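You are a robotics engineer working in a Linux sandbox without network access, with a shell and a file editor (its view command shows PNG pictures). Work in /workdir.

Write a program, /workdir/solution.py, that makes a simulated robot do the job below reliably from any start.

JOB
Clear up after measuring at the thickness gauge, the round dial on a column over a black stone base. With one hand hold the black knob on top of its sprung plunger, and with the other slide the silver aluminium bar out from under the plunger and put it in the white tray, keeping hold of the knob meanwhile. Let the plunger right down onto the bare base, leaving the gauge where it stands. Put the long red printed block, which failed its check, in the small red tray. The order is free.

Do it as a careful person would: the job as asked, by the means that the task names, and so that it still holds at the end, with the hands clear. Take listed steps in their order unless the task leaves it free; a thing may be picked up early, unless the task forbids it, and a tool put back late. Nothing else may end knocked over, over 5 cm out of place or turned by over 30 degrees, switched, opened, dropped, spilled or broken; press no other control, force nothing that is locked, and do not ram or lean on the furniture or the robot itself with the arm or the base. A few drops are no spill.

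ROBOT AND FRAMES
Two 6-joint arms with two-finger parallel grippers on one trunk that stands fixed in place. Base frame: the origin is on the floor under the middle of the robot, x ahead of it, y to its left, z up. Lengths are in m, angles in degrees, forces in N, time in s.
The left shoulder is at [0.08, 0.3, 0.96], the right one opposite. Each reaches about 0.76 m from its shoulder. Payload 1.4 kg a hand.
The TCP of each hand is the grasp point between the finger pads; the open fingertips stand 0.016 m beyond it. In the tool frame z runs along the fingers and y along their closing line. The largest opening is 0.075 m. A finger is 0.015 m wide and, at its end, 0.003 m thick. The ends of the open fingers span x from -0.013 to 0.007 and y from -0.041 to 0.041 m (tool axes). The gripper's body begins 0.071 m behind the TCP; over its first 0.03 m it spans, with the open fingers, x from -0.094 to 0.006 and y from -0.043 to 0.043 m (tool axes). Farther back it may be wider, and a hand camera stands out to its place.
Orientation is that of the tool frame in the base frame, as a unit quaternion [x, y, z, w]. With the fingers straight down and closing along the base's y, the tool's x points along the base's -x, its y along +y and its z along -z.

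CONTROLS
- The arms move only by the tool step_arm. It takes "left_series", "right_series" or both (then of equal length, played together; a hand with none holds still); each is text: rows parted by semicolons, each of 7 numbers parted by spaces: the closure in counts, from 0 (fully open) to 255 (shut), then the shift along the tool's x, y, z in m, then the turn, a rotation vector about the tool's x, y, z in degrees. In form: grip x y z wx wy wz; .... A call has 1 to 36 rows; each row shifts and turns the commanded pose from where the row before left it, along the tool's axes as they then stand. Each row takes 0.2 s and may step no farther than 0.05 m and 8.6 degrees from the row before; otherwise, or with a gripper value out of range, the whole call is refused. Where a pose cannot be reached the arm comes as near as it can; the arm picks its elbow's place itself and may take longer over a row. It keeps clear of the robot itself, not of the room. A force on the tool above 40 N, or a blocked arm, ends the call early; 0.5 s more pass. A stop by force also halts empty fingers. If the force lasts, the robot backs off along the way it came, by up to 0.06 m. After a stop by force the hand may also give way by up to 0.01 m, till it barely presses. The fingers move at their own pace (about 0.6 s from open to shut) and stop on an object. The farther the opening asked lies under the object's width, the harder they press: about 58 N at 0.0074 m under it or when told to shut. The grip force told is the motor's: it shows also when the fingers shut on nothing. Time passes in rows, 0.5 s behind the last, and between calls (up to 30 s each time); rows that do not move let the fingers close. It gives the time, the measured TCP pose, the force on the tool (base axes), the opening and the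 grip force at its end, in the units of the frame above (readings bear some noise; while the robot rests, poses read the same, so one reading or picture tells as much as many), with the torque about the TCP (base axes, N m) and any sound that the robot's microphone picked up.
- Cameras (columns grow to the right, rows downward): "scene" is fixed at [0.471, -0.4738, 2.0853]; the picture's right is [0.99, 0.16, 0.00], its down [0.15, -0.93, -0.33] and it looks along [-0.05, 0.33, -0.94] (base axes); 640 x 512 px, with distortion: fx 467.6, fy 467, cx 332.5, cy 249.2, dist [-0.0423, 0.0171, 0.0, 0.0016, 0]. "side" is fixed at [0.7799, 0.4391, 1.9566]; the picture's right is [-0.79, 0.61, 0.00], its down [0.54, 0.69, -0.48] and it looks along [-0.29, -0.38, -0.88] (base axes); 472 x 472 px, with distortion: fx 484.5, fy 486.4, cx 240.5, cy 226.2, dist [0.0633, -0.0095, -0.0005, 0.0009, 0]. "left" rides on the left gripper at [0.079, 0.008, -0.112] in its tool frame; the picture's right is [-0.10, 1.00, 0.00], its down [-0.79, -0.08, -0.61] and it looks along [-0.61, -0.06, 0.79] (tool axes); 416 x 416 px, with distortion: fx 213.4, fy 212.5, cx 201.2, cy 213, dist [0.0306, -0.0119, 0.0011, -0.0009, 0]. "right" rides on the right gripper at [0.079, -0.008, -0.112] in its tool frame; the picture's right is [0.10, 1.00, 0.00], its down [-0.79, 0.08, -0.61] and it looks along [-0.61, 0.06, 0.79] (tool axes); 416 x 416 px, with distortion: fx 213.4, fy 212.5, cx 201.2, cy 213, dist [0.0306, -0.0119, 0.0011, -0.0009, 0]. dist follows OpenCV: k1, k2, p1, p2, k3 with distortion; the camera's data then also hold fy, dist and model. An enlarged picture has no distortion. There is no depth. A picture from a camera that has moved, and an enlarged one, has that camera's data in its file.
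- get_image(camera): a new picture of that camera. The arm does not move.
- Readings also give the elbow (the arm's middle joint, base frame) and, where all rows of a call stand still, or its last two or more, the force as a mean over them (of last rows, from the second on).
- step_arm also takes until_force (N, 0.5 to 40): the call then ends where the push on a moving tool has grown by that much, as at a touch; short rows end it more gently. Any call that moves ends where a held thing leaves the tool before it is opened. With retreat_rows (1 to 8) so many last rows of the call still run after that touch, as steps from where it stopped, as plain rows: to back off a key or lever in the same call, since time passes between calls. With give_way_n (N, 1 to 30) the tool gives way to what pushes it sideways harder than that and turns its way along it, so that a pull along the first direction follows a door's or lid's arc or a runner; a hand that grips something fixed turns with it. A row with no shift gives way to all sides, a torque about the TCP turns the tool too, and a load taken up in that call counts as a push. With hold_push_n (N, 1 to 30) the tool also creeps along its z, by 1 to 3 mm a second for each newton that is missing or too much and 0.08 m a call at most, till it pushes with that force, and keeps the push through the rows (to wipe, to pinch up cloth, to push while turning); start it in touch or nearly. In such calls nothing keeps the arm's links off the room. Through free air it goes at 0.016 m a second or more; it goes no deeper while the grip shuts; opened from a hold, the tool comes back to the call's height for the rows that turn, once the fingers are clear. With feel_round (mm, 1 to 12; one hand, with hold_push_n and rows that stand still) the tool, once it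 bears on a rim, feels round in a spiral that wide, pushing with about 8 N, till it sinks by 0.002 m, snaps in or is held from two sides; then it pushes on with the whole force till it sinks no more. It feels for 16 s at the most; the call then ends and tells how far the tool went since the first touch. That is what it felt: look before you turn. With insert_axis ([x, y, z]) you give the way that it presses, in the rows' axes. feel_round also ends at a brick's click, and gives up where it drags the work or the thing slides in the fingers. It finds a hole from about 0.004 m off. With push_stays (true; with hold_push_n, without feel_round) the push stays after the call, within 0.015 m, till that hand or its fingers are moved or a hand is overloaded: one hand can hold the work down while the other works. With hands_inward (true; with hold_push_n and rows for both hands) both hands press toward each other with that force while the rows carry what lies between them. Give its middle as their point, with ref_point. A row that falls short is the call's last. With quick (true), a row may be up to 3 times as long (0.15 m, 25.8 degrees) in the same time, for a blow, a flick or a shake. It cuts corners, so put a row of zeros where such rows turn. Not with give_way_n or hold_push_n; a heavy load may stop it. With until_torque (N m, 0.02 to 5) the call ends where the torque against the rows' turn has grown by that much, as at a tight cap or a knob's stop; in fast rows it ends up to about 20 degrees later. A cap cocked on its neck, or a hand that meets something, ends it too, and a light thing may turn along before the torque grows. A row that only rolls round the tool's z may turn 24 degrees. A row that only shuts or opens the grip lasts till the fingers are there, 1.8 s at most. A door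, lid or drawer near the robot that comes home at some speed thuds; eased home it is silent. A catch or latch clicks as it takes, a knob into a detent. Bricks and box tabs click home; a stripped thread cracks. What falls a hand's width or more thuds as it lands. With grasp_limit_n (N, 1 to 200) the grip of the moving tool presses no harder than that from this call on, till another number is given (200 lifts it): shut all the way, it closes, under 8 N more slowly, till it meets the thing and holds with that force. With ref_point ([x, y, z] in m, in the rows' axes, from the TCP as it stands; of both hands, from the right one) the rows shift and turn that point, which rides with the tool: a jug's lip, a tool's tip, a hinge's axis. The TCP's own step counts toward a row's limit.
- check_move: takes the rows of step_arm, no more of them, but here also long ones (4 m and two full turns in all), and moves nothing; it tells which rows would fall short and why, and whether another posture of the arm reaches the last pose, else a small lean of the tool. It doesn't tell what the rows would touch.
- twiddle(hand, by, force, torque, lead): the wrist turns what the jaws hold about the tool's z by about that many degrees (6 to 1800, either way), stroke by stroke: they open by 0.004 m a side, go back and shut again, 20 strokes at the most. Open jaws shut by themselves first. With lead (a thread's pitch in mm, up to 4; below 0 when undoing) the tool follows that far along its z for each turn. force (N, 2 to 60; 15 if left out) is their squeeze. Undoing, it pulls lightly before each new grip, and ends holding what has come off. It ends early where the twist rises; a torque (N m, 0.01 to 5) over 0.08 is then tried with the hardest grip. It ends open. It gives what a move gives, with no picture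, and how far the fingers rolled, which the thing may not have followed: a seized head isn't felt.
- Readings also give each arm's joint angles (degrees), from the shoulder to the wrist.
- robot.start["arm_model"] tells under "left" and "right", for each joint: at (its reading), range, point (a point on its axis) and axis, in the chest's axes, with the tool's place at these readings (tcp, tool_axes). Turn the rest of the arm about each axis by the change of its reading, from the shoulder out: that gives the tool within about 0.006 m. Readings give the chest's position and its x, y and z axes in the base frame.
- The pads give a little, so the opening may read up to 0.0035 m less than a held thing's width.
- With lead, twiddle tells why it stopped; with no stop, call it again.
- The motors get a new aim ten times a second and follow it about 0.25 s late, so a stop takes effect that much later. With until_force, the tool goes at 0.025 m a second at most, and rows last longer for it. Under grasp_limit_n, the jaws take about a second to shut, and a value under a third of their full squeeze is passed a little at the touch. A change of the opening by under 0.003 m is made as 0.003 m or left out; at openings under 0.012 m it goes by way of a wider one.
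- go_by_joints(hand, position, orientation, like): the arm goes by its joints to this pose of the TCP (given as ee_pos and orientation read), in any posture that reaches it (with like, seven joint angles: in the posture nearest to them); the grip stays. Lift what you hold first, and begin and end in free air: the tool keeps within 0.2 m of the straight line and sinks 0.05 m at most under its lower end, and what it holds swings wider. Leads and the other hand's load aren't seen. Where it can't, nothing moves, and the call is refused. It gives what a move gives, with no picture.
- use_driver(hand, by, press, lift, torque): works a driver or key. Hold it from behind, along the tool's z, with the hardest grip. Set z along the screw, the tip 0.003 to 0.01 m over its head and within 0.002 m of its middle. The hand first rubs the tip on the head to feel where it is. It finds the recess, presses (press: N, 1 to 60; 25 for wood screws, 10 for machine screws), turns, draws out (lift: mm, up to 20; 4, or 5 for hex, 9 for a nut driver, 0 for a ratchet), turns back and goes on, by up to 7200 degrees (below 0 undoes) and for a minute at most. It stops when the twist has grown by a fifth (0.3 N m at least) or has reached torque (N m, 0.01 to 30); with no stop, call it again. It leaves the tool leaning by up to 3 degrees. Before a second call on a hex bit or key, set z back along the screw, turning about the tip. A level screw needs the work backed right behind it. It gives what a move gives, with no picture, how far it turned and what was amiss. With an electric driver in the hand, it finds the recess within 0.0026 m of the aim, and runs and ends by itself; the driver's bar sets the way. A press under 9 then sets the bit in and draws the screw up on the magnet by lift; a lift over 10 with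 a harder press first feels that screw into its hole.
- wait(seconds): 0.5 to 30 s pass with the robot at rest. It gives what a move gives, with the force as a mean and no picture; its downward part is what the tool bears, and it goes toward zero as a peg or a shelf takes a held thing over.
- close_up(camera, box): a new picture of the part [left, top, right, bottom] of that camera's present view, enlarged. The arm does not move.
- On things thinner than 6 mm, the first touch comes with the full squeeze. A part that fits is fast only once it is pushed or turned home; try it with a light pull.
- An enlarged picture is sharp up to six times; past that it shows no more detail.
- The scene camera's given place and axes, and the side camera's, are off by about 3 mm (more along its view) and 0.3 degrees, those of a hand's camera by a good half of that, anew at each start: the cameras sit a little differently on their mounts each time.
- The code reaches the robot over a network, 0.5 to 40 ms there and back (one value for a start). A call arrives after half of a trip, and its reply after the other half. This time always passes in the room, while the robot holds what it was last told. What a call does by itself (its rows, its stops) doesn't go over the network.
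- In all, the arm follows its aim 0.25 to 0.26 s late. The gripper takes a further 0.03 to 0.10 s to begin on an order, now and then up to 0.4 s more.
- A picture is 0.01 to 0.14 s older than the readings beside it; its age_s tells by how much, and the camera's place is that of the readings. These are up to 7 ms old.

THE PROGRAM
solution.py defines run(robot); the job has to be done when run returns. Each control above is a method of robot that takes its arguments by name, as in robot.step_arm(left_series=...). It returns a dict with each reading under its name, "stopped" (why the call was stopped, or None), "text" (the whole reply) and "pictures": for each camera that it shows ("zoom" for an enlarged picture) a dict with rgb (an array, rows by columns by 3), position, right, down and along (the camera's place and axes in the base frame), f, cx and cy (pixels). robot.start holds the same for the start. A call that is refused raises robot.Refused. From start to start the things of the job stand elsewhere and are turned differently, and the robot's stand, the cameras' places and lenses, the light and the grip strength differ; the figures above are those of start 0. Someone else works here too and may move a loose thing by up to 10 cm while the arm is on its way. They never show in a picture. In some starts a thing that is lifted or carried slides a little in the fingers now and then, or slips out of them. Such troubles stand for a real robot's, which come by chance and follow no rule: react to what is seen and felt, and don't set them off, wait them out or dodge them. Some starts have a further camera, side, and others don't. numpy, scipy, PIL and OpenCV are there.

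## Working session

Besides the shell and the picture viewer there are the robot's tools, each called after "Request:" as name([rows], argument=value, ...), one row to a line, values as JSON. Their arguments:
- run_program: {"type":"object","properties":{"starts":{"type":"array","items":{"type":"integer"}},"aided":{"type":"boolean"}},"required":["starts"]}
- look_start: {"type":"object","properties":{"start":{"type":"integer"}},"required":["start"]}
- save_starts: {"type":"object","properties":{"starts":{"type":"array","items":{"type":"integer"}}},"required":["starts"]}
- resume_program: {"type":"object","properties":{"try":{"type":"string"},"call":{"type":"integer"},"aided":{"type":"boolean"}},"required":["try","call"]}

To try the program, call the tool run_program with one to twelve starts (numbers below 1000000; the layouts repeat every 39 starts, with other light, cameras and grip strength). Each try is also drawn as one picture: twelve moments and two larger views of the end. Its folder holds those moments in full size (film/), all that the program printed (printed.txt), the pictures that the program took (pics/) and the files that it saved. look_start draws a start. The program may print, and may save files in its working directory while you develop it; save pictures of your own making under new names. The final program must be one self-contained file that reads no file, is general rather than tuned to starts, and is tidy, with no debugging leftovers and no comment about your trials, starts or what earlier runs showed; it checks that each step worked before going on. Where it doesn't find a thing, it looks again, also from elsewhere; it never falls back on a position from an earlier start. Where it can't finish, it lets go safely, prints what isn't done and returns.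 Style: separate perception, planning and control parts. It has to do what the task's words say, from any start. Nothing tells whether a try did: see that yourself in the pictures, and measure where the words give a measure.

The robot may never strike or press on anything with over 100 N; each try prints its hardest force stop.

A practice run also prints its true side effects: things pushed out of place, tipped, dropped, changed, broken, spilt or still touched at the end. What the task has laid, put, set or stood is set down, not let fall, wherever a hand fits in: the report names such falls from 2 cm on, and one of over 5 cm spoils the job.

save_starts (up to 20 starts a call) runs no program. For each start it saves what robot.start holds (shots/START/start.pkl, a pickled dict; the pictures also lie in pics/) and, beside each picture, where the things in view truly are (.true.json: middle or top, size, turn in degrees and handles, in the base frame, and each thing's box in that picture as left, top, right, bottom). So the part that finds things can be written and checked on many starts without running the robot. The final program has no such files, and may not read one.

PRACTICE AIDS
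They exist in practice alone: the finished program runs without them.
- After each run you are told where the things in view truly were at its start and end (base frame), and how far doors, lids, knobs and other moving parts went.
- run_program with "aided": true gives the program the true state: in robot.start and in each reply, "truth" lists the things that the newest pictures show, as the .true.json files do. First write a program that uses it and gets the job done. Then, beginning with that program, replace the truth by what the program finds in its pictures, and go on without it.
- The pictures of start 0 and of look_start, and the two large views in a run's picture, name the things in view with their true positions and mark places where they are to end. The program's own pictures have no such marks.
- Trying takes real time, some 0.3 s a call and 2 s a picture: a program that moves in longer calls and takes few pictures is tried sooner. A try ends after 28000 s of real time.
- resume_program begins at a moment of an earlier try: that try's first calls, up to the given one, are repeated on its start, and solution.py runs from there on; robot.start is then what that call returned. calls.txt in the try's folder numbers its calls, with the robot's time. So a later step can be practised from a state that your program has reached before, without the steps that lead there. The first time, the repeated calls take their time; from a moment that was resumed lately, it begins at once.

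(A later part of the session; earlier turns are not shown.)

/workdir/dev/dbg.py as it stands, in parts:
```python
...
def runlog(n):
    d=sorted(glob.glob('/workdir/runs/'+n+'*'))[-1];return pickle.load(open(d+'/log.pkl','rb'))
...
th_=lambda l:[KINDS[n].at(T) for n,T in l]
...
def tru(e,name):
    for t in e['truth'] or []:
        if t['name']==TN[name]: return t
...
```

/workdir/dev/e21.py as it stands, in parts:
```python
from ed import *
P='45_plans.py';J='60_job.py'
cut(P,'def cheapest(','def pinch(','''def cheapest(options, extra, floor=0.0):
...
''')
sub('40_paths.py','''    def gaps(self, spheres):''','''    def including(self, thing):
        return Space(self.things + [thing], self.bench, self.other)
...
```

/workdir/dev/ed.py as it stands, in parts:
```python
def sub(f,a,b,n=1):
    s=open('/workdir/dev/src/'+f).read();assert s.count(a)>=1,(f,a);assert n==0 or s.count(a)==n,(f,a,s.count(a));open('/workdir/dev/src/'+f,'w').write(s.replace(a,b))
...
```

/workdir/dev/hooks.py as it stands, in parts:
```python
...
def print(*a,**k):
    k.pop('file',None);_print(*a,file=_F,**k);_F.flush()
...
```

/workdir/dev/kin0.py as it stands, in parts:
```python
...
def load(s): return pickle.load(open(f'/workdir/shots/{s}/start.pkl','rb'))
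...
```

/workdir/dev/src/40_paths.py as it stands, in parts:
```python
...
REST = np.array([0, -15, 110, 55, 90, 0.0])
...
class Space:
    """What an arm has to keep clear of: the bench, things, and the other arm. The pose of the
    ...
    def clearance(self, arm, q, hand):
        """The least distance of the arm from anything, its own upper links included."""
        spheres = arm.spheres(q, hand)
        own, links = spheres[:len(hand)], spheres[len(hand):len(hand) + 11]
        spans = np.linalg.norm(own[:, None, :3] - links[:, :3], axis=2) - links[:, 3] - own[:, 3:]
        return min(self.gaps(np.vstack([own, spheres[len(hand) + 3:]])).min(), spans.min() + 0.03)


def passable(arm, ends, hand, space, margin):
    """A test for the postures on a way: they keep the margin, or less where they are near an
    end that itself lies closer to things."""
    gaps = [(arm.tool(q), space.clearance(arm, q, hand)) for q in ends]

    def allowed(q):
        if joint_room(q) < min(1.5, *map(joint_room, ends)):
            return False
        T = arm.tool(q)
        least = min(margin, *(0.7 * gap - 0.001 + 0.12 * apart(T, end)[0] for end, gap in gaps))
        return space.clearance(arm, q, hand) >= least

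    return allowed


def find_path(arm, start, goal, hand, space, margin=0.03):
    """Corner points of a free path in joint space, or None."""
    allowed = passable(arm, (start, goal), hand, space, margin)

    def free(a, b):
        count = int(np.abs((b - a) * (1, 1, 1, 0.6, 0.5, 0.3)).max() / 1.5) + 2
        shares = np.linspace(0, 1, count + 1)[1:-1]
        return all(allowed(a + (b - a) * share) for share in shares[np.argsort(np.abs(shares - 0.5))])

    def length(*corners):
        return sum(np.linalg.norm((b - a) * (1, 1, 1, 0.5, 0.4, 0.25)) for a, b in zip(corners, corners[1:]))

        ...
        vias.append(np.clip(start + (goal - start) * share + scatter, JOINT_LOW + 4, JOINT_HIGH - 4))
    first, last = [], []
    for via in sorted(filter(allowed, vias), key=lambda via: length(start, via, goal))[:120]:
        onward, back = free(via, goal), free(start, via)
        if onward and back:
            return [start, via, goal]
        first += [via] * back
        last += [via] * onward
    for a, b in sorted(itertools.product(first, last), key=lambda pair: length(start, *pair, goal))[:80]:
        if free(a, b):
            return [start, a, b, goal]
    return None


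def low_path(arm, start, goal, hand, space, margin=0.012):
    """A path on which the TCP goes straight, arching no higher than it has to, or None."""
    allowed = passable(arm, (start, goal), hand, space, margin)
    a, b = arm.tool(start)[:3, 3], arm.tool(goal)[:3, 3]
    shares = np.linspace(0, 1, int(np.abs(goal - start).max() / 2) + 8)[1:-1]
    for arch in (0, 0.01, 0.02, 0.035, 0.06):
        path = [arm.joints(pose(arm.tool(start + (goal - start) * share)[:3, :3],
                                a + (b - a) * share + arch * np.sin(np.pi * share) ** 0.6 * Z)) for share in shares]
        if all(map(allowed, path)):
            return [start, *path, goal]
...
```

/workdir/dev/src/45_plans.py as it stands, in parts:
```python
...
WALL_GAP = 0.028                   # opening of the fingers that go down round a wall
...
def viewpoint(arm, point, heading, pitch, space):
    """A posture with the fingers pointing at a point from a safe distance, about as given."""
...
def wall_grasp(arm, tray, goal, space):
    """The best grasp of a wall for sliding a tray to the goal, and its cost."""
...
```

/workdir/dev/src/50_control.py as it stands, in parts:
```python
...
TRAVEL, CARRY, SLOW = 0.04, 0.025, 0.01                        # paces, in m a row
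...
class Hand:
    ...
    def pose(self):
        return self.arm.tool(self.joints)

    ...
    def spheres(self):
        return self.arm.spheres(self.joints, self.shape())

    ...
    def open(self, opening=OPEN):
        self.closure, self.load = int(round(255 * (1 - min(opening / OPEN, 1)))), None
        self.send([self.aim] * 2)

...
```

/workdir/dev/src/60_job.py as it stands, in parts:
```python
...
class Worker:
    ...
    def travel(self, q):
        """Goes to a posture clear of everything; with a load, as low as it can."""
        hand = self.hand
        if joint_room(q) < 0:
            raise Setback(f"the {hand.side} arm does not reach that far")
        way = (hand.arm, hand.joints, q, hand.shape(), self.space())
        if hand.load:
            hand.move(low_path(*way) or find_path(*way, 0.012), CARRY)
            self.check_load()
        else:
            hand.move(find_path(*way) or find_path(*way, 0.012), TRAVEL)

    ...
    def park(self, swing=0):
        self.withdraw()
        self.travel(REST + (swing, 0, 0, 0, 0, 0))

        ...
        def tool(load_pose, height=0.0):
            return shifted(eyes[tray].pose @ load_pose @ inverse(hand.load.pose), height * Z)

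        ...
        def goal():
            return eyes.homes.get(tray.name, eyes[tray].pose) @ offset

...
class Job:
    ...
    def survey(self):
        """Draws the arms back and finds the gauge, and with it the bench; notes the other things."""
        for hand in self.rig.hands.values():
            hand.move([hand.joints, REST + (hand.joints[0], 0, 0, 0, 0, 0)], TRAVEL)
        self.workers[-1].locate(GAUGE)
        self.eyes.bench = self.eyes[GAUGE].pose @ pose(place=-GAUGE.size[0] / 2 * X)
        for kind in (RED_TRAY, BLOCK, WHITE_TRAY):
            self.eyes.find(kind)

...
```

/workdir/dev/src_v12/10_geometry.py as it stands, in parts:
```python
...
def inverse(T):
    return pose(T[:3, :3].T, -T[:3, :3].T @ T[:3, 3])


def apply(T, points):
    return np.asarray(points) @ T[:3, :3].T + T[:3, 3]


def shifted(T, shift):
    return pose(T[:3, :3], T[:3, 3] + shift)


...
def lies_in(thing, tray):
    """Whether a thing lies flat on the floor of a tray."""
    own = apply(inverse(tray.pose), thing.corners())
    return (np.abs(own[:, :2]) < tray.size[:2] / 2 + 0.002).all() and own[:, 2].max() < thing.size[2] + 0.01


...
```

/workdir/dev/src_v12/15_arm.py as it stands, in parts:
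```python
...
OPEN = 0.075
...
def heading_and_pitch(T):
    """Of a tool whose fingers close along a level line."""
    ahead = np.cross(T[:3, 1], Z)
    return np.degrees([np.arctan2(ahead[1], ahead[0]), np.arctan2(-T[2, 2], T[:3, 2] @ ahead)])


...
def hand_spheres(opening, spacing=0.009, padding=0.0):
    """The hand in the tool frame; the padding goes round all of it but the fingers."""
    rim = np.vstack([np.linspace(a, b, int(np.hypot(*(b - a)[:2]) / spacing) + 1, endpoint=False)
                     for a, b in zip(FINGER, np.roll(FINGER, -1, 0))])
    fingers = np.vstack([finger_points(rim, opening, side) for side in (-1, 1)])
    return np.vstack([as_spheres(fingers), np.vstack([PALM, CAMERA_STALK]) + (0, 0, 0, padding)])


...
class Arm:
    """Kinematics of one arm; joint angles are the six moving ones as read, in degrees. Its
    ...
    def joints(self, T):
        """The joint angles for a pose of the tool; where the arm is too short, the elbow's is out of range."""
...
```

```bash
cd /workdir/dev; export OMP_NUM_THREADS=1 OPENBLAS_NUM_THREADS=1; cat > q1.py <<'E'
from dbg import *
for d in sorted(glob.glob('/workdir/runs/01[1-4]*')):
    try: L=pickle.load(open(d+'/log.pkl','rb'))
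    except Exception as e: print(d,e);continue
    for k,e in enumerate(L['fits']):
        names=[n for n,T in e['end']]
        if names in(['red tray','block'],['white tray','bar']):
            a,b=tru(e,names[0]),tru(e,names[1])
            tr,th=th_(e['end'])
            rel=apply(inverse(tr.pose),th.middle)
            print(d[-12:],k,names[1],np.round(e['support'],2),e['seen'],'rel',np.round(1000*rel,1),'in',lies_in(th,tr),'true z',b and np.round(b['foot_top_z'],3), a and b and np.round(1000*(np.array(b['centre'])-a['centre']),1))
E
python q1.py
```

```text
011_start118 45 block [0.68 0.82] [392 157] rel [-3.9  2.  52.5] in False true z [0.9   0.926] [ 0.  4. 40.]
011_start118 46 block [0.71 0.89] [240 177] rel [-0.5 -0.4 45. ] in False true z [0.893 0.918] [ 0.  1. 32.]
011_start118 47 block [0.73 0.66] [213 276] rel [ 1.3 -8.2 16.9] in True true z [0.864 0.889] [-2. -2.  3.]
011_start118 60 bar [0.71 0.13] [384  31] rel [ -1.3 -11.8  73. ] in False true z [0.899 0.942] [ -1. -15.  41.]
011_start118 61 bar [0.72 0.46] [384  45] rel [ -0.6 -11.2  74.9] in False true z [0.899 0.942] [ -1. -15.  41.]
011_start118 62 bar [0.67 0.18] [442  44] rel [-0.1 -0.3 61.5] in False true z [0.89  0.926] [-4. -5. 28.]
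011_start118 63 bar [0.67 0.44] [442  14] rel [ 0.5  0.1 65.2] in False true z [0.89  0.926] [-4. -5. 28.]
011_start118 64 bar [0.62 0.14] [451  13] rel [ 1.4  3.4 60.5] in False true z [0.878 0.928] [-2.  0. 23.]
011_start118 65 bar [0.62 0.2 ] [451  13] rel [ 2.   3.8 60.2] in False true z [0.878 0.928] [-2.  0. 23.]
011_start118 66 bar [0.58 0.15] [486  13] rel [ 1.9 -0.5 63.2] in False true z [0.88  0.931] [-1. -3. 26.]
011_start118 67 bar [0.6 0.2] [469  31] rel [ 2.  -0.4 61.5] in False true z [0.88  0.931] [-1. -3. 26.]
011_start118 68 bar [0.57 0.25] [507  13] rel [10.5 -4.6 73. ] in False true z [0.898 0.93 ] [ 6. -8. 34.]
011_start118 69 bar [0.59 0.6 ] [482  29] rel [ 8.2 -6.2 75.3] in False true z [0.898 0.93 ] [ 6. -8. 34.]
011_start118 70 bar [0.65 0.32] [480  32] rel [ 0.2  1.1 68.7] in False true z [0.884 0.93 ] [-5. -5. 27.]
011_start118 71 bar [0.65 0.32] [480  16] rel [ 1.9  2.2 68.4] in False true z [0.884 0.93 ] [-5. -5. 27.]
011_start118 72 bar [0.62 0.36] [521  33] rel [10.   0.6 64.8] in False true z [0.891 0.92 ] [ 7.  0. 25.]
011_start118 73 bar [0.62 0.58] [522  14] rel [11.   1.3 67.4] in False true z [0.891 0.92 ] [ 7.  0. 25.]
011_start118 74 bar [0.66 0.41] [426  13] rel [-1.  -0.2 67.4] in False true z [0.89  0.922] [-5. -3. 26.]
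011_start118 75 bar [0.66 0.48] [426  13] rel [ 0.2  0.5 67.1] in False true z [0.89  0.922] [-5. -3. 26.]
011_start118 76 bar [0.47 0.34] [438  12] rel [10.3  4.7 72.2] in False true z [0.901 0.922] [ 4.  6. 31.]
011_start118 77 bar [0.46 0.17] [451  12] rel [10.4  4.7 72.8] in False true z [0.901 0.922] [ 4.  6. 31.]
011_start118 78 bar [0.66 0.3 ] [420  13] rel [ 0.8 -1.6 69. ] in False true z [0.897 0.917] [-4.  1. 27.]
011_start118 79 bar [0.66 0.26] [420  14] rel [-0.  -1.2 69.2] in False true z [0.897 0.917] [-4.  1. 27.]
011_start118 80 bar [0.08 0.45] [444  15] rel [-6.6  1.  67. ] in False true z [0.892 0.918] [12.  1. 25.]
011_start118 81 bar [0.08 0.46] [444  15] rel [-6.7  1.1 67. ] in False true z [0.892 0.918] [12.  1. 25.]
011_start118 84 bar [0.58 0.23] [353  12] rel [-19.8  -0.2  74.3] in False true z [0.901 0.924] [-25.  -4.  32.]
011_start118 85 bar [0.58 0.39] [351  14] rel [-19.1  -0.7  73.4] in False true z [0.901 0.924] [-25.  -4.  32.]
011_start118 86 bar [0.55 0.21] [462  13] rel [ 1.4 -0.4 68.6] in False true z [0.896 0.919] [-6.  1. 27.]
011_start118 87 bar [0.55 0.28] [462  15] rel [ 1.3 -0.4 68. ] in False true z [0.896 0.919] [-6.  1. 27.]
011_start118 88 bar [0.09 0.35] [442  14] rel [-5.7  2.2 65.3] in False true z [0.892 0.916] [ 3.  5. 26.]
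011_start118 89 bar [0.09 0.42] [442  14] rel [-5.6  2.2 65. ] in False true z [0.892 0.916] [ 3.  5. 26.]
011_start122 12 block [0.6  0.81] [292 133] rel [-6.7  6.  58.6] in False true z [0.899 0.94 ] [-7.  6. 47.]
011_start122 13 block [0.64 0.82] [329 147] rel [-3.1  0.8 53.6] in False true z [0.894 0.935] [-4.  1. 42.]
011_start122 14 block [0.67 0.81] [486 196] rel [ 0.3 -0.1 15.7] in True true z [0.864 0.889] [-1.  0.  3.]
011_start122 31 bar [0.59 0.37] [404  39] rel [-6.  -0.8 67.5] in False true z [0.908 0.944] [ 0. -5. 46.]
011_start122 32 bar [0.59 0.49] [404  32] rel [-5.3 -1.4 68.9] in False true z [0.908 0.944] [ 0. -5. 46.]
011_start122 33 bar [0.59 0.35] [472  45] rel [-4.9 -1.1 61.2] in False true z [0.905 0.935] [ 0. -4. 40.]
011_start122 34 bar [0.59 0.43] [472  31] rel [-4.6 -1.3 65.4] in False true z [0.905 0.935] [ 0. -4. 40.]
011_start122 35 bar [0.59 0.31] [494  46] rel [-1.2 -0.2 62.1] in False true z [0.906 0.936] [ 1.  0. 41.]
011_start122 36 bar [0.59 0.42] [495  33] rel [-2.1  0.5 63.9] in False true z [0.906 0.936] [ 1.  0. 41.]
011_start122 37 bar [0.63 0.72] [455 256] rel [ 0.8  2.1 15.5] in True true z [0.864 0.884] [ 3.  3. -6.]
011_start126 13 block [0.65 0.85] [353 111] rel [ 6.5 11.2 55. ] in False true z [0.896 0.936] [ 1. 13. 43.]
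011_start126 14 block [0.65 0.91] [305 121] rel [-2.6 -0.6 55.8] in False true z [0.896 0.937] [-4. -1. 44.]
011_start126 15 block [0.64 0.86] [417 204] rel [ 3.9 -3.6 14.1] in True true z [0.864 0.889] [ 2. -3.  3.]
011_start126 29 bar [0.53 0.4 ] [433  33] rel [-9.7 -3.1 70.7] in False true z [0.914 0.945] [ 1. -9. 50.]
011_start126 30 bar [0.5 0.3] [456  16] rel [-10.1  -2.7  72.9] in False true z [0.914 0.945] [ 1. -9. 50.]
011_start126 31 bar [0.56 0.3 ] [427  37] rel [-4.   0.4 64.3] in False true z [0.908 0.938] [ 1. -1. 43.]
011_start126 32 bar [0.56 0.31] [435  17] rel [-5.   1.1 66.6] in False true z [0.908 0.938] [ 1. -1. 43.]
011_start126 33 bar [0.57 0.29] [450  37] rel [-1.2 -1.1 66.1] in False true z [0.911 0.939] [ 4.  0. 45.]
011_start126 34 bar [0.57 0.49] [450  37] rel [ 0.2 -2.1 65.9] in False true z [0.911 0.939] [ 4.  0. 45.]
011_start126 35 bar [0.67 0.74] [394 375] rel [ 2.1  0.6 15.1] in True true z [0.864 0.884] [ 4.  3. -6.]
011_start136 13 block [0.6  0.48] [341  96] rel [-5.   0.1 57.6] in False true z [0.894 0.935] [ 7.  5. 41.]
011_start136 14 block [0.63 0.83] [365  87] rel [ 6.7 -0.3 54.6] in False true z [0.894 0.935] [ 7.  5. 41.]
011_start136 15 block [0.63 0.86] [392 104] rel [-2.9  0.  55.4] in False true z [0.895 0.935] [-3.  2. 42.]
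011_start136 16 block [0.64 0.83] [486 212] rel [ 7.5  3.1 14.3] in False true z [0.864 0.889] [1. 4. 3.]
011_start136 18 block [0.76 0.95] [569 209] rel [ 2.4  2.9 15.9] in True true z [0.864 0.889] [1. 4. 3.]
011_start136 33 bar [0.52 0.35] [441  40] rel [-5.6 -3.2 71.5] in False true z [0.917 0.947] [-4. -5. 52.]
011_start136 34 bar [0.52 0.53] [441  42] rel [-5.2 -3.5 73.2] in False true z [0.917 0.947] [-4. -5. 52.]
011_start136 35 bar [0.48 0.27] [478  45] rel [ 0.7  1.2 65.6] in False true z [0.911 0.941] [ 1.  0. 46.]
011_start136 36 bar [0.49 0.46] [477  49] rel [ 0.9  1.1 67.7] in False true z [0.911 0.941] [ 1.  0. 46.]
011_start136 37 bar [0.59 0.62] [443 382] rel [ 1.1  0.8 16. ] in True true z [0.864 0.884] [ 2.  0. -6.]
011_start144 13 block [0.68 0.84] [301  88] rel [-4.6  6.8 60.5] in False true z [0.9   0.938] [ 4.  7. 46.]
011_start144 14 block [0.69 0.88] [269 103] rel [ 2.8 -0.2 54.5] in False true z [0.894 0.932] [ 2. -3. 40.]
011_start144 15 block [0.74 0.54] [246  83] rel [-2.3 -2.6 16.4] in True true z [0.864 0.889] [-1. -3.  3.]
011_start144 29 bar [0.64 0.45] [388  31] rel [-6.2 -8.  68.6] in False true z [0.912 0.944] [  2. -10.  48.]
011_start144 30 bar [0.64 0.48] [389  28] rel [-4.  -9.3 69.7] in False true z [0.912 0.944] [  2. -10.  48.]
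011_start144 31 bar [0.62 0.38] [432  34] rel [-1.7 -0.1 65. ] in False true z [0.908 0.939] [ 1. -2. 44.]
011_start144 32 bar [0.62 0.52] [431  34] rel [-2.3  0.3 64.8] in False true z [0.908 0.939] [ 1. -2. 44.]
011_start144 33 bar [0.62 0.68] [449 396] rel [ 0.4  0.5 15.7] in True true z [0.864 0.884] [ 4.  1. -6.]
011_start149 41 bar [0.62 0.5 ] [450  21] rel [-6.4 -7.4 80.4] in False true z [0.919 0.956] [ 17. -16.  57.]
011_start149 42 bar [0.62 0.31] [450  16] rel [-6.5 -7.2 83.6] in False true z [0.919 0.956] [ 17. -16.  57.]
011_start149 43 bar [0.62 0.39] [446  23] rel [ 0.4 -1.  70.6] in False true z [0.908 0.946] [21. -7. 47.]
011_start149 44 bar [0.62 0.57] [450  20] rel [ 0.9 -1.3 71.8] in False true z [0.908 0.946] [21. -7. 47.]
011_start149 45 bar [0.66 0.58] [375 199] rel [ 1.5  3.9 19.9] in False true z [0.864 0.924] [25. -6. 14.]
011_start149 48 bar [0.64 0.69] [515 396] rel [ 1.   4.8 25.5] in False true z [0.864 0.924] [25. -6. 14.]
011_start149 53 bar [0.6  0.31] [361  90] rel [ 2.7 -2.8 72.7] in False true z [0.911 0.957] [ 28. -10.  54.]
011_start149 54 bar [0.6  0.42] [361  74] rel [ 3.2 -3.  74.4] in False true z [0.911 0.957] [ 28. -10.  54.]
011_start149 55 bar [0.59 0.36] [404  95] rel [-0.9 -0.  59.7] in False true z [0.898 0.94 ] [ 24. -10.  39.]
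011_start149 56 bar [0.59 0.51] [403  92] rel [-2.5  1.5 60.6] in False true z [0.898 0.94 ] [ 24. -10.  39.]
011_start149 58 bar [0.58 0.44] [424 117] rel [-8.5  7.9 54.9] in False true z [0.894 0.934] [14. -5. 34.]
011_start149 59 bar [0.58 0.56] [418  75] rel [-12.3  11.2  54.8] in False true z [0.894 0.934] [14. -5. 34.]
011_start149 60 bar [0.56 0.36] [396 111] rel [-0.4  0.6 64.3] in False true z [0.9   0.953] [ 24. -10.  47.]
011_start149 61 bar [0.56 0.48] [397 161] rel [ 4.2 -2.8 67. ] in False true z [0.9   0.953] [ 24. -10.  47.]
011_start149 62 bar [0.55 0.49] [407 115] rel [-5.7  8.6 63.4] in False true z [0.9   0.951] [17. -3. 46.]
011_start149 63 bar [0.55 0.64] [412 225] rel [-0.8  5.2 65.4] in False true z [0.9   0.951] [17. -3. 46.]
011_start149 64 bar [0.56 0.36] [404 105] rel [-1.  -0.3 61.8] in False true z [0.898 0.951] [ 24. -10.  44.]
011_start149 65 bar [0.56 0.42] [404  68] rel [-0.4 -0.6 59.8] in False true z [0.898 0.951] [ 24. -10.  44.]
011_start149 66 bar [0.58 0.54] [413 121] rel [-6.3 11.  59.9] in False true z [0.896 0.948] [15. -1. 42.]
011_start149 67 bar [0.58 0.54] [419 185] rel [-2.6  8.1 59.8] in False true z [0.896 0.948] [15. -1. 42.]
011_start149 68 bar [0.57 0.46] [403 130] rel [-2.   1.5 61.4] in False true z [0.898 0.951] [ 22. -10.  44.]
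011_start149 69 bar [0.57 0.55] [404 111] rel [ 0.4 -0.3 65.4] in False true z [0.898 0.951] [ 22. -10.  44.]
011_start149 71 bar [0.55 0.42] [420 112] rel [ 4.4 -4.5 64.2] in False true z [0.898 0.96 ] [ 30. -14.  49.]
011_start149 72 bar [0.55 0.26] [420  24] rel [ 3.  -3.4 69.2] in False true z [0.898 0.96 ] [ 30. -14.  49.]
011_start149 73 bar [0.55 0.34] [358 141] rel [ 4.7 -4.6 78.6] in False true z [0.913 0.981] [ 30. -14.  67.]
011_start149 74 bar [0.53 0.33] [386  30] rel [ 3.  -3.2 82.7] in False true z [0.913 0.981] [ 30. -14.  67.]
011_start149 75 bar [0.73 0.33] [286 109] rel [-2.6  3.8 56.4] in False true z [0.89  0.952] [21. -8. 41.]
011_start149 76 bar [0.73 0.24] [285  19] rel [-2.8  3.9 61.3] in False true z [0.89  0.952] [21. -8. 41.]
011_start149 77 bar [0.55 0.27] [368  99] rel [-0.9 -0.1 70.4] in False true z [0.904 0.968] [ 24. -11.  56.]
011_start149 78 bar [0.55 0.47] [370 153] rel [ 3.9 -3.8 74.8] in False true z [0.904 0.968] [ 24. -11.  56.]
011_start149 79 bar [0.56 0.52] [335 156] rel [ 0.1 -1.2 82.2] in False true z [0.913 0.972] [ 19. -10.  63.]
011_start149 80 bar [0.56 0.56] [335 189] rel [ 0.6 -1.7 81.4] in False true z [0.913 0.972] [ 19. -10.  63.]
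011_start149 81 bar [0.56 0.46] [373 176] rel [-1.4 -0.2 73.5] in False true z [0.905 0.962] [17. -9. 53.]
011_start149 82 bar [0.56 0.51] [374 203] rel [-0.2 -1.1 72.5] in False true z [0.905 0.962] [17. -9. 53.]
011_start149 83 bar [0.72 0.63] [375 370] rel [ 1.5 -1.7 16.6] in True true z [0.864 0.922] [17. -7. 13.]
011_start153 25 block [0.63 0.85] [294 164] rel [ 0.3 -3.4 51.2] in False true z [0.899 0.925] [-2. -1. 39.]
011_start153 31 block [0.59 0.77] [331 160] rel [ 1.3  0.3 56.4] in False true z [0.904 0.93 ] [-1. -1. 44.]
011_start153 32 block [0.63 0.88] [316 188] rel [ 0.1 -0.7 46.7] in False true z [0.895 0.92 ] [-2. -1. 34.]
011_start153 33 block [0.72 0.81] [362 190] rel [-0.6 -5.5 18.4] in True true z [0.864 0.889] [-1. -2.  3.]
011_start153 47 bar [0.57 0.4 ] [387  34] rel [ -3.1 -16.5  65.2] in False true z [0.907 0.942] [ -2. -16.  45.]
011_start153 48 bar [0.57 0.51] [388  36] rel [ -2.2 -15.7  71.1] in False true z [0.907 0.942] [ -2. -16.  45.]
011_start153 49 bar [0.6 0.4] [446  38] rel [ 0.6  2.2 62.9] in False true z [0.907 0.939] [ 1.  3. 43.]
011_start153 50 bar [0.6  0.46] [447  37] rel [ 0.2  2.  63.7] in False true z [0.907 0.939] [ 1.  3. 43.]
011_start153 51 bar [0.6  0.73] [450 233] rel [-0.9  2.5 14.7] in True true z [0.864 0.884] [-2.  2. -6.]
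011_start155 13 block [0.61 0.53] [369 102] rel [-7.   4.4 51.3] in False true z [0.891 0.931] [ 2.  6. 38.]
011_start155 14 block [0.62 0.92] [378  96] rel [-1.   4.7 50.1] in False true z [0.891 0.931] [ 2.  6. 38.]
011_start155 15 block [0.62 0.9 ] [417 101] rel [-2.2  0.1 57. ] in False true z [0.899 0.936] [ 0.  2. 45.]
011_start155 16 block [0.65 0.91] [418 203] rel [ 2.3 -0.1 15.1] in True true z [0.864 0.889] [-1.  0.  3.]
/workdir/runs/012_start155 [Errno 2] No such file or directory: '/workdir/runs/012_start155/log.pkl'
013_start118 27 block [0.7  0.82] [210 157] rel [-0.3  0.2 16.6] in True true z [0.864 0.889] [1. 1. 3.]
013_start118 44 bar [0.53 0.81] [488 379] rel [-0.6 -2.  14.5] in True true z [0.864 0.884] [ 2. -4. -6.]
013_start149 48 bar [0.71 0.85] [371 186] rel [ 2.3 -4.3 15.3] in True true z [0.864 0.884] [ 8. -5. -6.]
013_start155 25 block [0.66 0.87] [407 165] rel [ 2.9  4.  14.5] in True true z [0.864 0.889] [0. 4. 3.]
013_start155 53 bar [0.67 0.4 ] [362  69] rel [ 1.9  3.2 13.5] in True true z [0.864 0.884] [ 1. -4. -6.]
013_start155 56 bar [0.79 0.77] [449 400] rel [-2.1 -3.8 14.6] in True true z [0.864 0.884] [ 1. -4. -6.]
013_start201 34 block [0.82 0.85] [413 184] rel [ 0.8  3.8 16. ] in True true z [0.864 0.889] [-2.  3.  3.]
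013_start201 51 bar [0.6  0.81] [436 198] rel [-0.4 -2.1 14.7] in True true z [0.864 0.884] [ 5.  1. -6.]
013_start204 14 block [0.63 0.93] [480 209] rel [ 3.2 -1.  13.7] in True true z [0.864 0.889] [-1. -1.  3.]
013_start204 30 bar [0.59 0.84] [436 294] rel [ 0.9 -1.8 15. ] in True true z [0.864 0.884] [ 5.  1. -6.]
013_start206 24 block [0.7  0.88] [233 158] rel [ 0.9 -3.1 16.1] in True true z [0.864 0.889] [-5. -2.  3.]
013_start206 40 bar [0.61 0.86] [412 167] rel [ 1.1 -0.2 14. ] in True true z [0.864 0.884] [ 4.  2. -6.]
013_start209 17 block [0.61 0.78] [443 211] rel [ 1.  -4.2 15.5] in True true z [0.864 0.889] [-2. -3.  3.]
013_start209 34 bar [0.57 0.8 ] [430 313] rel [ 3.2  2.1 15.1] in True true z [0.864 0.884] [ 2.  1. -6.]
013_start210 23 block [0.72 0.69] [369 286] rel [-8.  -3.3 17.5] in False true z [0.864 0.889] [-2.  0.  3.]
013_start210 45 bar [0.62 0.83] [446 218] rel [ 0.2 -0.4 14.5] in True true z [0.864 0.884] [ 4.  0. -6.]
013_start211 15 block [0.87 0.91] [216 149] rel [-2.4 -1.8 16.3] in True true z [0.864 0.889] [ 5. -3.  3.]
013_start211 32 bar [0.72 0.8 ] [385 275] rel [ 1.8  2.  15.2] in True true z [0.864 0.884] [ 4.  1. -6.]
013_start213 14 block [0.71 0.63] [285 280] rel [-7.7 -3.6 16.2] in False true z [0.864 0.889] [-2. -2.  3.]
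013_start213 32 bar [0.6  0.62] [445 242] rel [-4.4  7.  14.2] in True true z [0.864 0.884] [ 0. -3. -6.]
014_start155 24 block [0.67 0.89] [367 169] rel [ 3.9  3.2 14.9] in True true z [0.864 0.889] [0. 3. 3.]
014_start155 45 bar [0.69 0.73] [373 213] rel [ 1.1  1.7 14.3] in True true z [0.864 0.884] [ 2.  0. -6.]
014_start202 24 block [0.63 0.44] [297  54] rel [10.9 -0.7  9.5] in False true z [0.864 0.912] [ 6.  3. 15.]
014_start202 27 block [0.79 0.78] [305 194] rel [ 5.8  3.5 27.1] in False true z [0.864 0.912] [ 6.  3. 15.]
014_start202 29 block [0.75 0.83] [318 239] rel [ 3.8  4.3 26.8] in False true z [0.864 0.912] [ 6.  3. 15.]
014_start202 31 block [0.69 0.84] [191 190] rel [ 5.7  4.  27.4] in False true z [0.864 0.912] [ 6.  3. 15.]
014_start202 32 block [0.74 0.77] [199 198] rel [ 6.5  4.2 27.6] in False true z [0.864 0.912] [ 6.  3. 15.]
014_start202 35 block [0.22 0.64] [158 189] rel [-5.2 -7.1 27.2] in False true z [0.878 0.904] [-2. -1.  3.]
014_start202 36 block [0.68 0.62] [195 193] rel [-12.   -1.6  14.9] in False true z [0.878 0.904] [-2. -1.  3.]
014_start202 513 bar [0.63 0.69] [387 180] rel [-1.3  1.7 13.7] in True true z [0.864 0.884] [-4.  1. -6.]
014_start227 24 block [0.8  0.82] [169 206] rel [-7.4 -6.7 14.6] in False true z [0.864 0.889] [1. 3. 3.]
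014_start227 27 block [0.84 0.6 ] [225 282] rel [-9.2  7.4 18.1] in False true z [0.864 0.889] [1. 3. 3.]
014_start227 29 block [0.8  0.68] [222 205] rel [-28.9   1.5  21.4] in False true z [0.864 0.889] [1. 3. 3.]
014_start227 31 block [0.77 0.59] [172 230] rel [-28.6  -0.8  21.9] in False true z [0.864 0.889] [1. 3. 3.]
014_start227 32 block [0.8  0.62] [192 243] rel [-27.5  -1.4  20.8] in False true z [0.864 0.889] [1. 3. 3.]
014_start227 35 block [0.72 0.73] [188 315] rel [-16.4  13.4  22.6] in False true z [0.864 0.889] [1. 4. 3.]
014_start227 37 block [0.86 0.61] [210 324] rel [-19.1  12.9  21.1] in False true z [0.864 0.889] [1. 4. 3.]
014_start227 39 block [0.87 0.56] [198 328] rel [-18.3  11.2  21.4] in False true z [0.864 0.889] [1. 4. 3.]
014_start227 40 block [0.89 0.59] [201 341] rel [-18.3  11.4  20.7] in False true z [0.864 0.889] [1. 4. 3.]
014_start227 43 block [0.47 0.67] [147 354] rel [-22.3  17.7  24.6] in False true z [0.864 0.889] [1. 2. 3.]
014_start227 45 block [0.58 0.65] [151 319] rel [-25.   13.4  20.7] in False true z [0.864 0.889] [1. 2. 3.]
014_start227 49 block [0.86 0.69] [134 348] rel [-24.1  22.7  25.2] in False true z [0.864 0.889] [1. 2. 3.]
014_start227 53 block [0.88 0.67] [150 378] rel [-24.5  23.6  26.3] in False true z [0.864 0.889] [1. 2. 3.]
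014_start227 57 block [0.84 0.67] [165 378] rel [-24.4  23.6  26.3] in False true z [0.864 0.889] [1. 2. 3.]
014_start227 61 block [0.84 0.68] [160 381] rel [-24.4  23.6  26.3] in False true z [0.864 0.889] [1. 2. 3.]
014_start227 81 bar [0.71 0.42] [388 145] rel [ 0.7 -0.6 12.4] in True true z [0.864 0.884] [ 6.  3. -6.]
```

```bash
cd /workdir/dev; export OMP_NUM_THREADS=1 OPENBLAS_NUM_THREADS=1; cat > q2.py <<'E'
from dbg import *
L=runlog('014_start199');e=L['fits'][37]
things=th_(e['end'])+th_(e['bl']);o={t.name:t for t in things};print({k:np.round(v.middle,3) for k,v in o.items()})
bench=o['gauge'].pose@pose(place=(-0.08,0,0))
R,Lf=Arm('right'),Arm('left');qr,ql=e['hands']['right'][2],e['hands']['left'][2];print(qr,ql)
sp=lambda *n:Space([v for k,v in o.items() if k not in n],bench,Lf.spheres(ql,hand_spheres(OPEN)))
W=o['white tray'];goal=shifted(W.pose,(-0.11*np.cos(.6),0.11*np.sin(.6),0))
g,c=wall_grasp(R,W,goal,sp('white tray'));T=W.pose@g.tool;print(c,heading_and_pitch(T),T[:3,3],R.joints(T))
q=viewpoint(R,W.middle,*heading_and_pitch(T),sp());print(q)
if q is not None:
    H=hand_spheres(OPEN);print(sp().clearance(R,q,H),sp().clearance(R,qr,H),R.tool(q)[:3,3]);t=time.time();print(find_path(R,qr,q,H,sp()),time.time()-t)
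q=R.joints(shifted(T,0.03*Z));H=hand_spheres(WALL_GAP);print(sp().clearance(R,q,H));print(find_path(R,qr,q,H,sp()))
print(wall_grasp(Lf,W,goal,Space([v for k,v in o.items() if k!='white tray'],bench))[1])
E
python q2.py; grep -n "slide_tray" ../runs/014_start199/log.txt | head -3; head -40 ../runs/014_start199/log.txt | grep -vE "settle|creep" | cut -c1-120 | tail -22
```

```text
{'gauge': array([ 0.578, -0.314,  0.974]), 'plunger': array([ 0.546, -0.314,  1.026]), 'bar': array([ 0.551, -0.304,  0.909]), 'red tray': array([ 0.619, -0.707,  0.873]), 'block': array([ 0.695, -0.629,  0.872]), 'white tray': array([ 0.698, -0.145,  0.88 ])}
[-29.2409  37.5944  75.3264  21.8326  82.1908  -7.7324] [  0.0907 -15.5322 110.2881  54.9894  90.1092  -0.1519]
1.8425967366225309 [-22.7757  45.    ] [ 0.6488 -0.1938  0.9032] [ 15.3376  52.7337  53.2627  35.8082 115.8769  29.0175]
[ 19.7954  50.3883  45.7695  44.3748 108.6722  21.2475]
0.03806939955893586 0.055098083100089124 [ 0.6301 -0.1353  0.9529]
None 2.161118745803833
0.022483883116579336
None
inf
100:  22.0 slide_tray r white tray
113:  62.3 slide_tray r white tray
126:  97.2 slide_tray r white tray
  22.0 recover r 
  22.0 put r block,red tray
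  22.0 locate r red tray
  22.0   examine#11 scene red tray 0.65 [ 0.619 -0.707  0.873] -0 [0.65]
  22.0 locate r block
  22.0   examine#12 side block 0.00 [ 0.634 -0.604  0.872] -18 [0.2]
  22.0   examine#14 scene block 0.82 [ 0.695 -0.629  0.872] -16 [0.27]
  22.0 pick r block,red tray
  22.0 SETBACK the block or the red tray is out of reach
  22.0 stand_down r 
  22.0 SETBACK the block is out of reach
  22.0 recover l 
  22.0 recover r 
  22.0 put r block,red tray
  22.0 locate r red tray
  22.0   examine#15 scene red tray 0.65 [ 0.619 -0.707  0.873] -0 [0.65]
  22.0 locate r block
  22.0   examine#17 scene block 0.83 [ 0.695 -0.629  0.872] -16 [0.28]
  22.0 pick r block,red tray
  22.0 SETBACK the block or the red tray is out of reach
  22.0 stand_down r 
  22.0 SETBACK the block is out of reach
```

```bash
cd /workdir/dev; export OMP_NUM_THREADS=1 OPENBLAS_NUM_THREADS=1; cp -r src src_v13; cat > e1.py <<'E'
from ed import *
sub('40_paths.py','''def passable(''','''def at_rest(swing):
    """The arm drawn back, with its first joint at this angle."""
    return REST + (swing, 0, 0, 0, 0, 0)


def passable(''')
sub('40_paths.py','''    for a, b in sorted(itertools.product(first, last), key=lambda pair: length(start, *pair, goal))[:80]:
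        if free(a, b):
            return [start, a, b, goal]
    return None
''','''    for a, b in sorted(itertools.product(first, last), key=lambda pair: length(start, *pair, goal))[:80]:
        if free(a, b):
            return [start, a, b, goal]
    return None


def any_path(arm, start, goal, hand, space):
    """A free path, if need be a narrow one or one on which the arm is first drawn back; or None."""
    for stops in ((start, goal), (start, at_rest(start[0]), at_rest(goal[0]), goal)):
        legs = [find_path(arm, a, b, hand, space, 0.03) or find_path(arm, a, b, hand, space, 0.012)
                for a, b in zip(stops, stops[1:])]
        if all(legs):
            return [start] + [q for leg in legs for q in leg[1:]]
    return None
''')
sub('40_paths.py','def find_path(arm, start, goal, hand, space, margin=0.03):','def find_path(arm, start, goal, hand, space, margin):')
sub('60_job.py','low_path(*way) or find_path(*way, 0.012), CARRY','low_path(*way) or find_path(*way, 0.012) or any_path(*way), CARRY')
sub('60_job.py','find_path(*way) or find_path(*way, 0.012), TRAVEL','any_path(*way), TRAVEL')
sub('60_job.py','self.travel(REST + (swing, 0, 0, 0, 0, 0))','self.travel(at_rest(swing))')
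sub('60_job.py','REST + (hand.joints[0], 0, 0, 0, 0, 0)','at_rest(hand.joints[0])')
E
cat ed.py; python e1.py; sed -i 's/find_path(R,qr,q,H,sp())/any_path(R,qr,q,H,sp())/g' q2.py; python q2.py | tail -12
```

```text
def sub(f,a,b,n=1):
    s=open('/workdir/dev/src/'+f).read();assert s.count(a)>=1,(f,a);assert n==0 or s.count(a)==n,(f,a,s.count(a));open('/workdir/dev/src/'+f,'w').write(s.replace(a,b))
def cut(f,a,b,new):
    s=open('/workdir/dev/src/'+f).read();assert s.count(a)==1,(f,a,s.count(a));i=s.index(a);j=s.index(b,i+len(a)) if b else len(s);open('/workdir/dev/src/'+f,'w').write(s[:i]+new+s[j:])
{'gauge': array([ 0.578, -0.314,  0.974]), 'plunger': array([ 0.546, -0.314,  1.026]), 'bar': array([ 0.551, -0.304,  0.909]), 'red tray': array([ 0.619, -0.707,  0.873]), 'block': array([ 0.695, -0.629,  0.872]), 'white tray': array([ 0.698, -0.145,  0.88 ])}
[-29.2409  37.5944  75.3264  21.8326  82.1908  -7.7324] [  0.0907 -15.5322 110.2881  54.9894  90.1092  -0.1519]
1.8425967366225309 [-22.7757  45.    ] [ 0.6488 -0.1938  0.9032] [ 15.3376  52.7337  53.2627  35.8082 115.8769  29.0175]
[ 19.7954  50.3883  45.7695  44.3748 108.6722  21.2475]
0.03806939955893586 0.055098083100089124 [ 0.6301 -0.1353  0.9529]
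[array([-29.2409,  37.5944,  75.3264,  21.8326,  82.1908,  -7.7324]), array([-29.2409, -15.    , 110.    ,  55.    ,  90.    ,   0.    ]), array([ 19.7954, -15.    , 110.    ,  55.    ,  90.    ,   0.    ]), array([ 19.7954,  50.3883,  45.7695,  44.3748, 108.6722,  21.2475])] 4.323002815246582
0.022483883116579336
[array([-29.2409,  37.5944,  75.3264,  21.8326,  82.1908,  -7.7324]), array([-29.2409, -15.    , 110.    ,  55.    ,  90.    ,   0.    ]), array([ 15.3376, -15.    , 110.    ,  55.    ,  90.    ,   0.    ]), array([ 15.3376,  52.9815,  45.9874,  42.8356, 115.8769,  29.0175])]
inf
```

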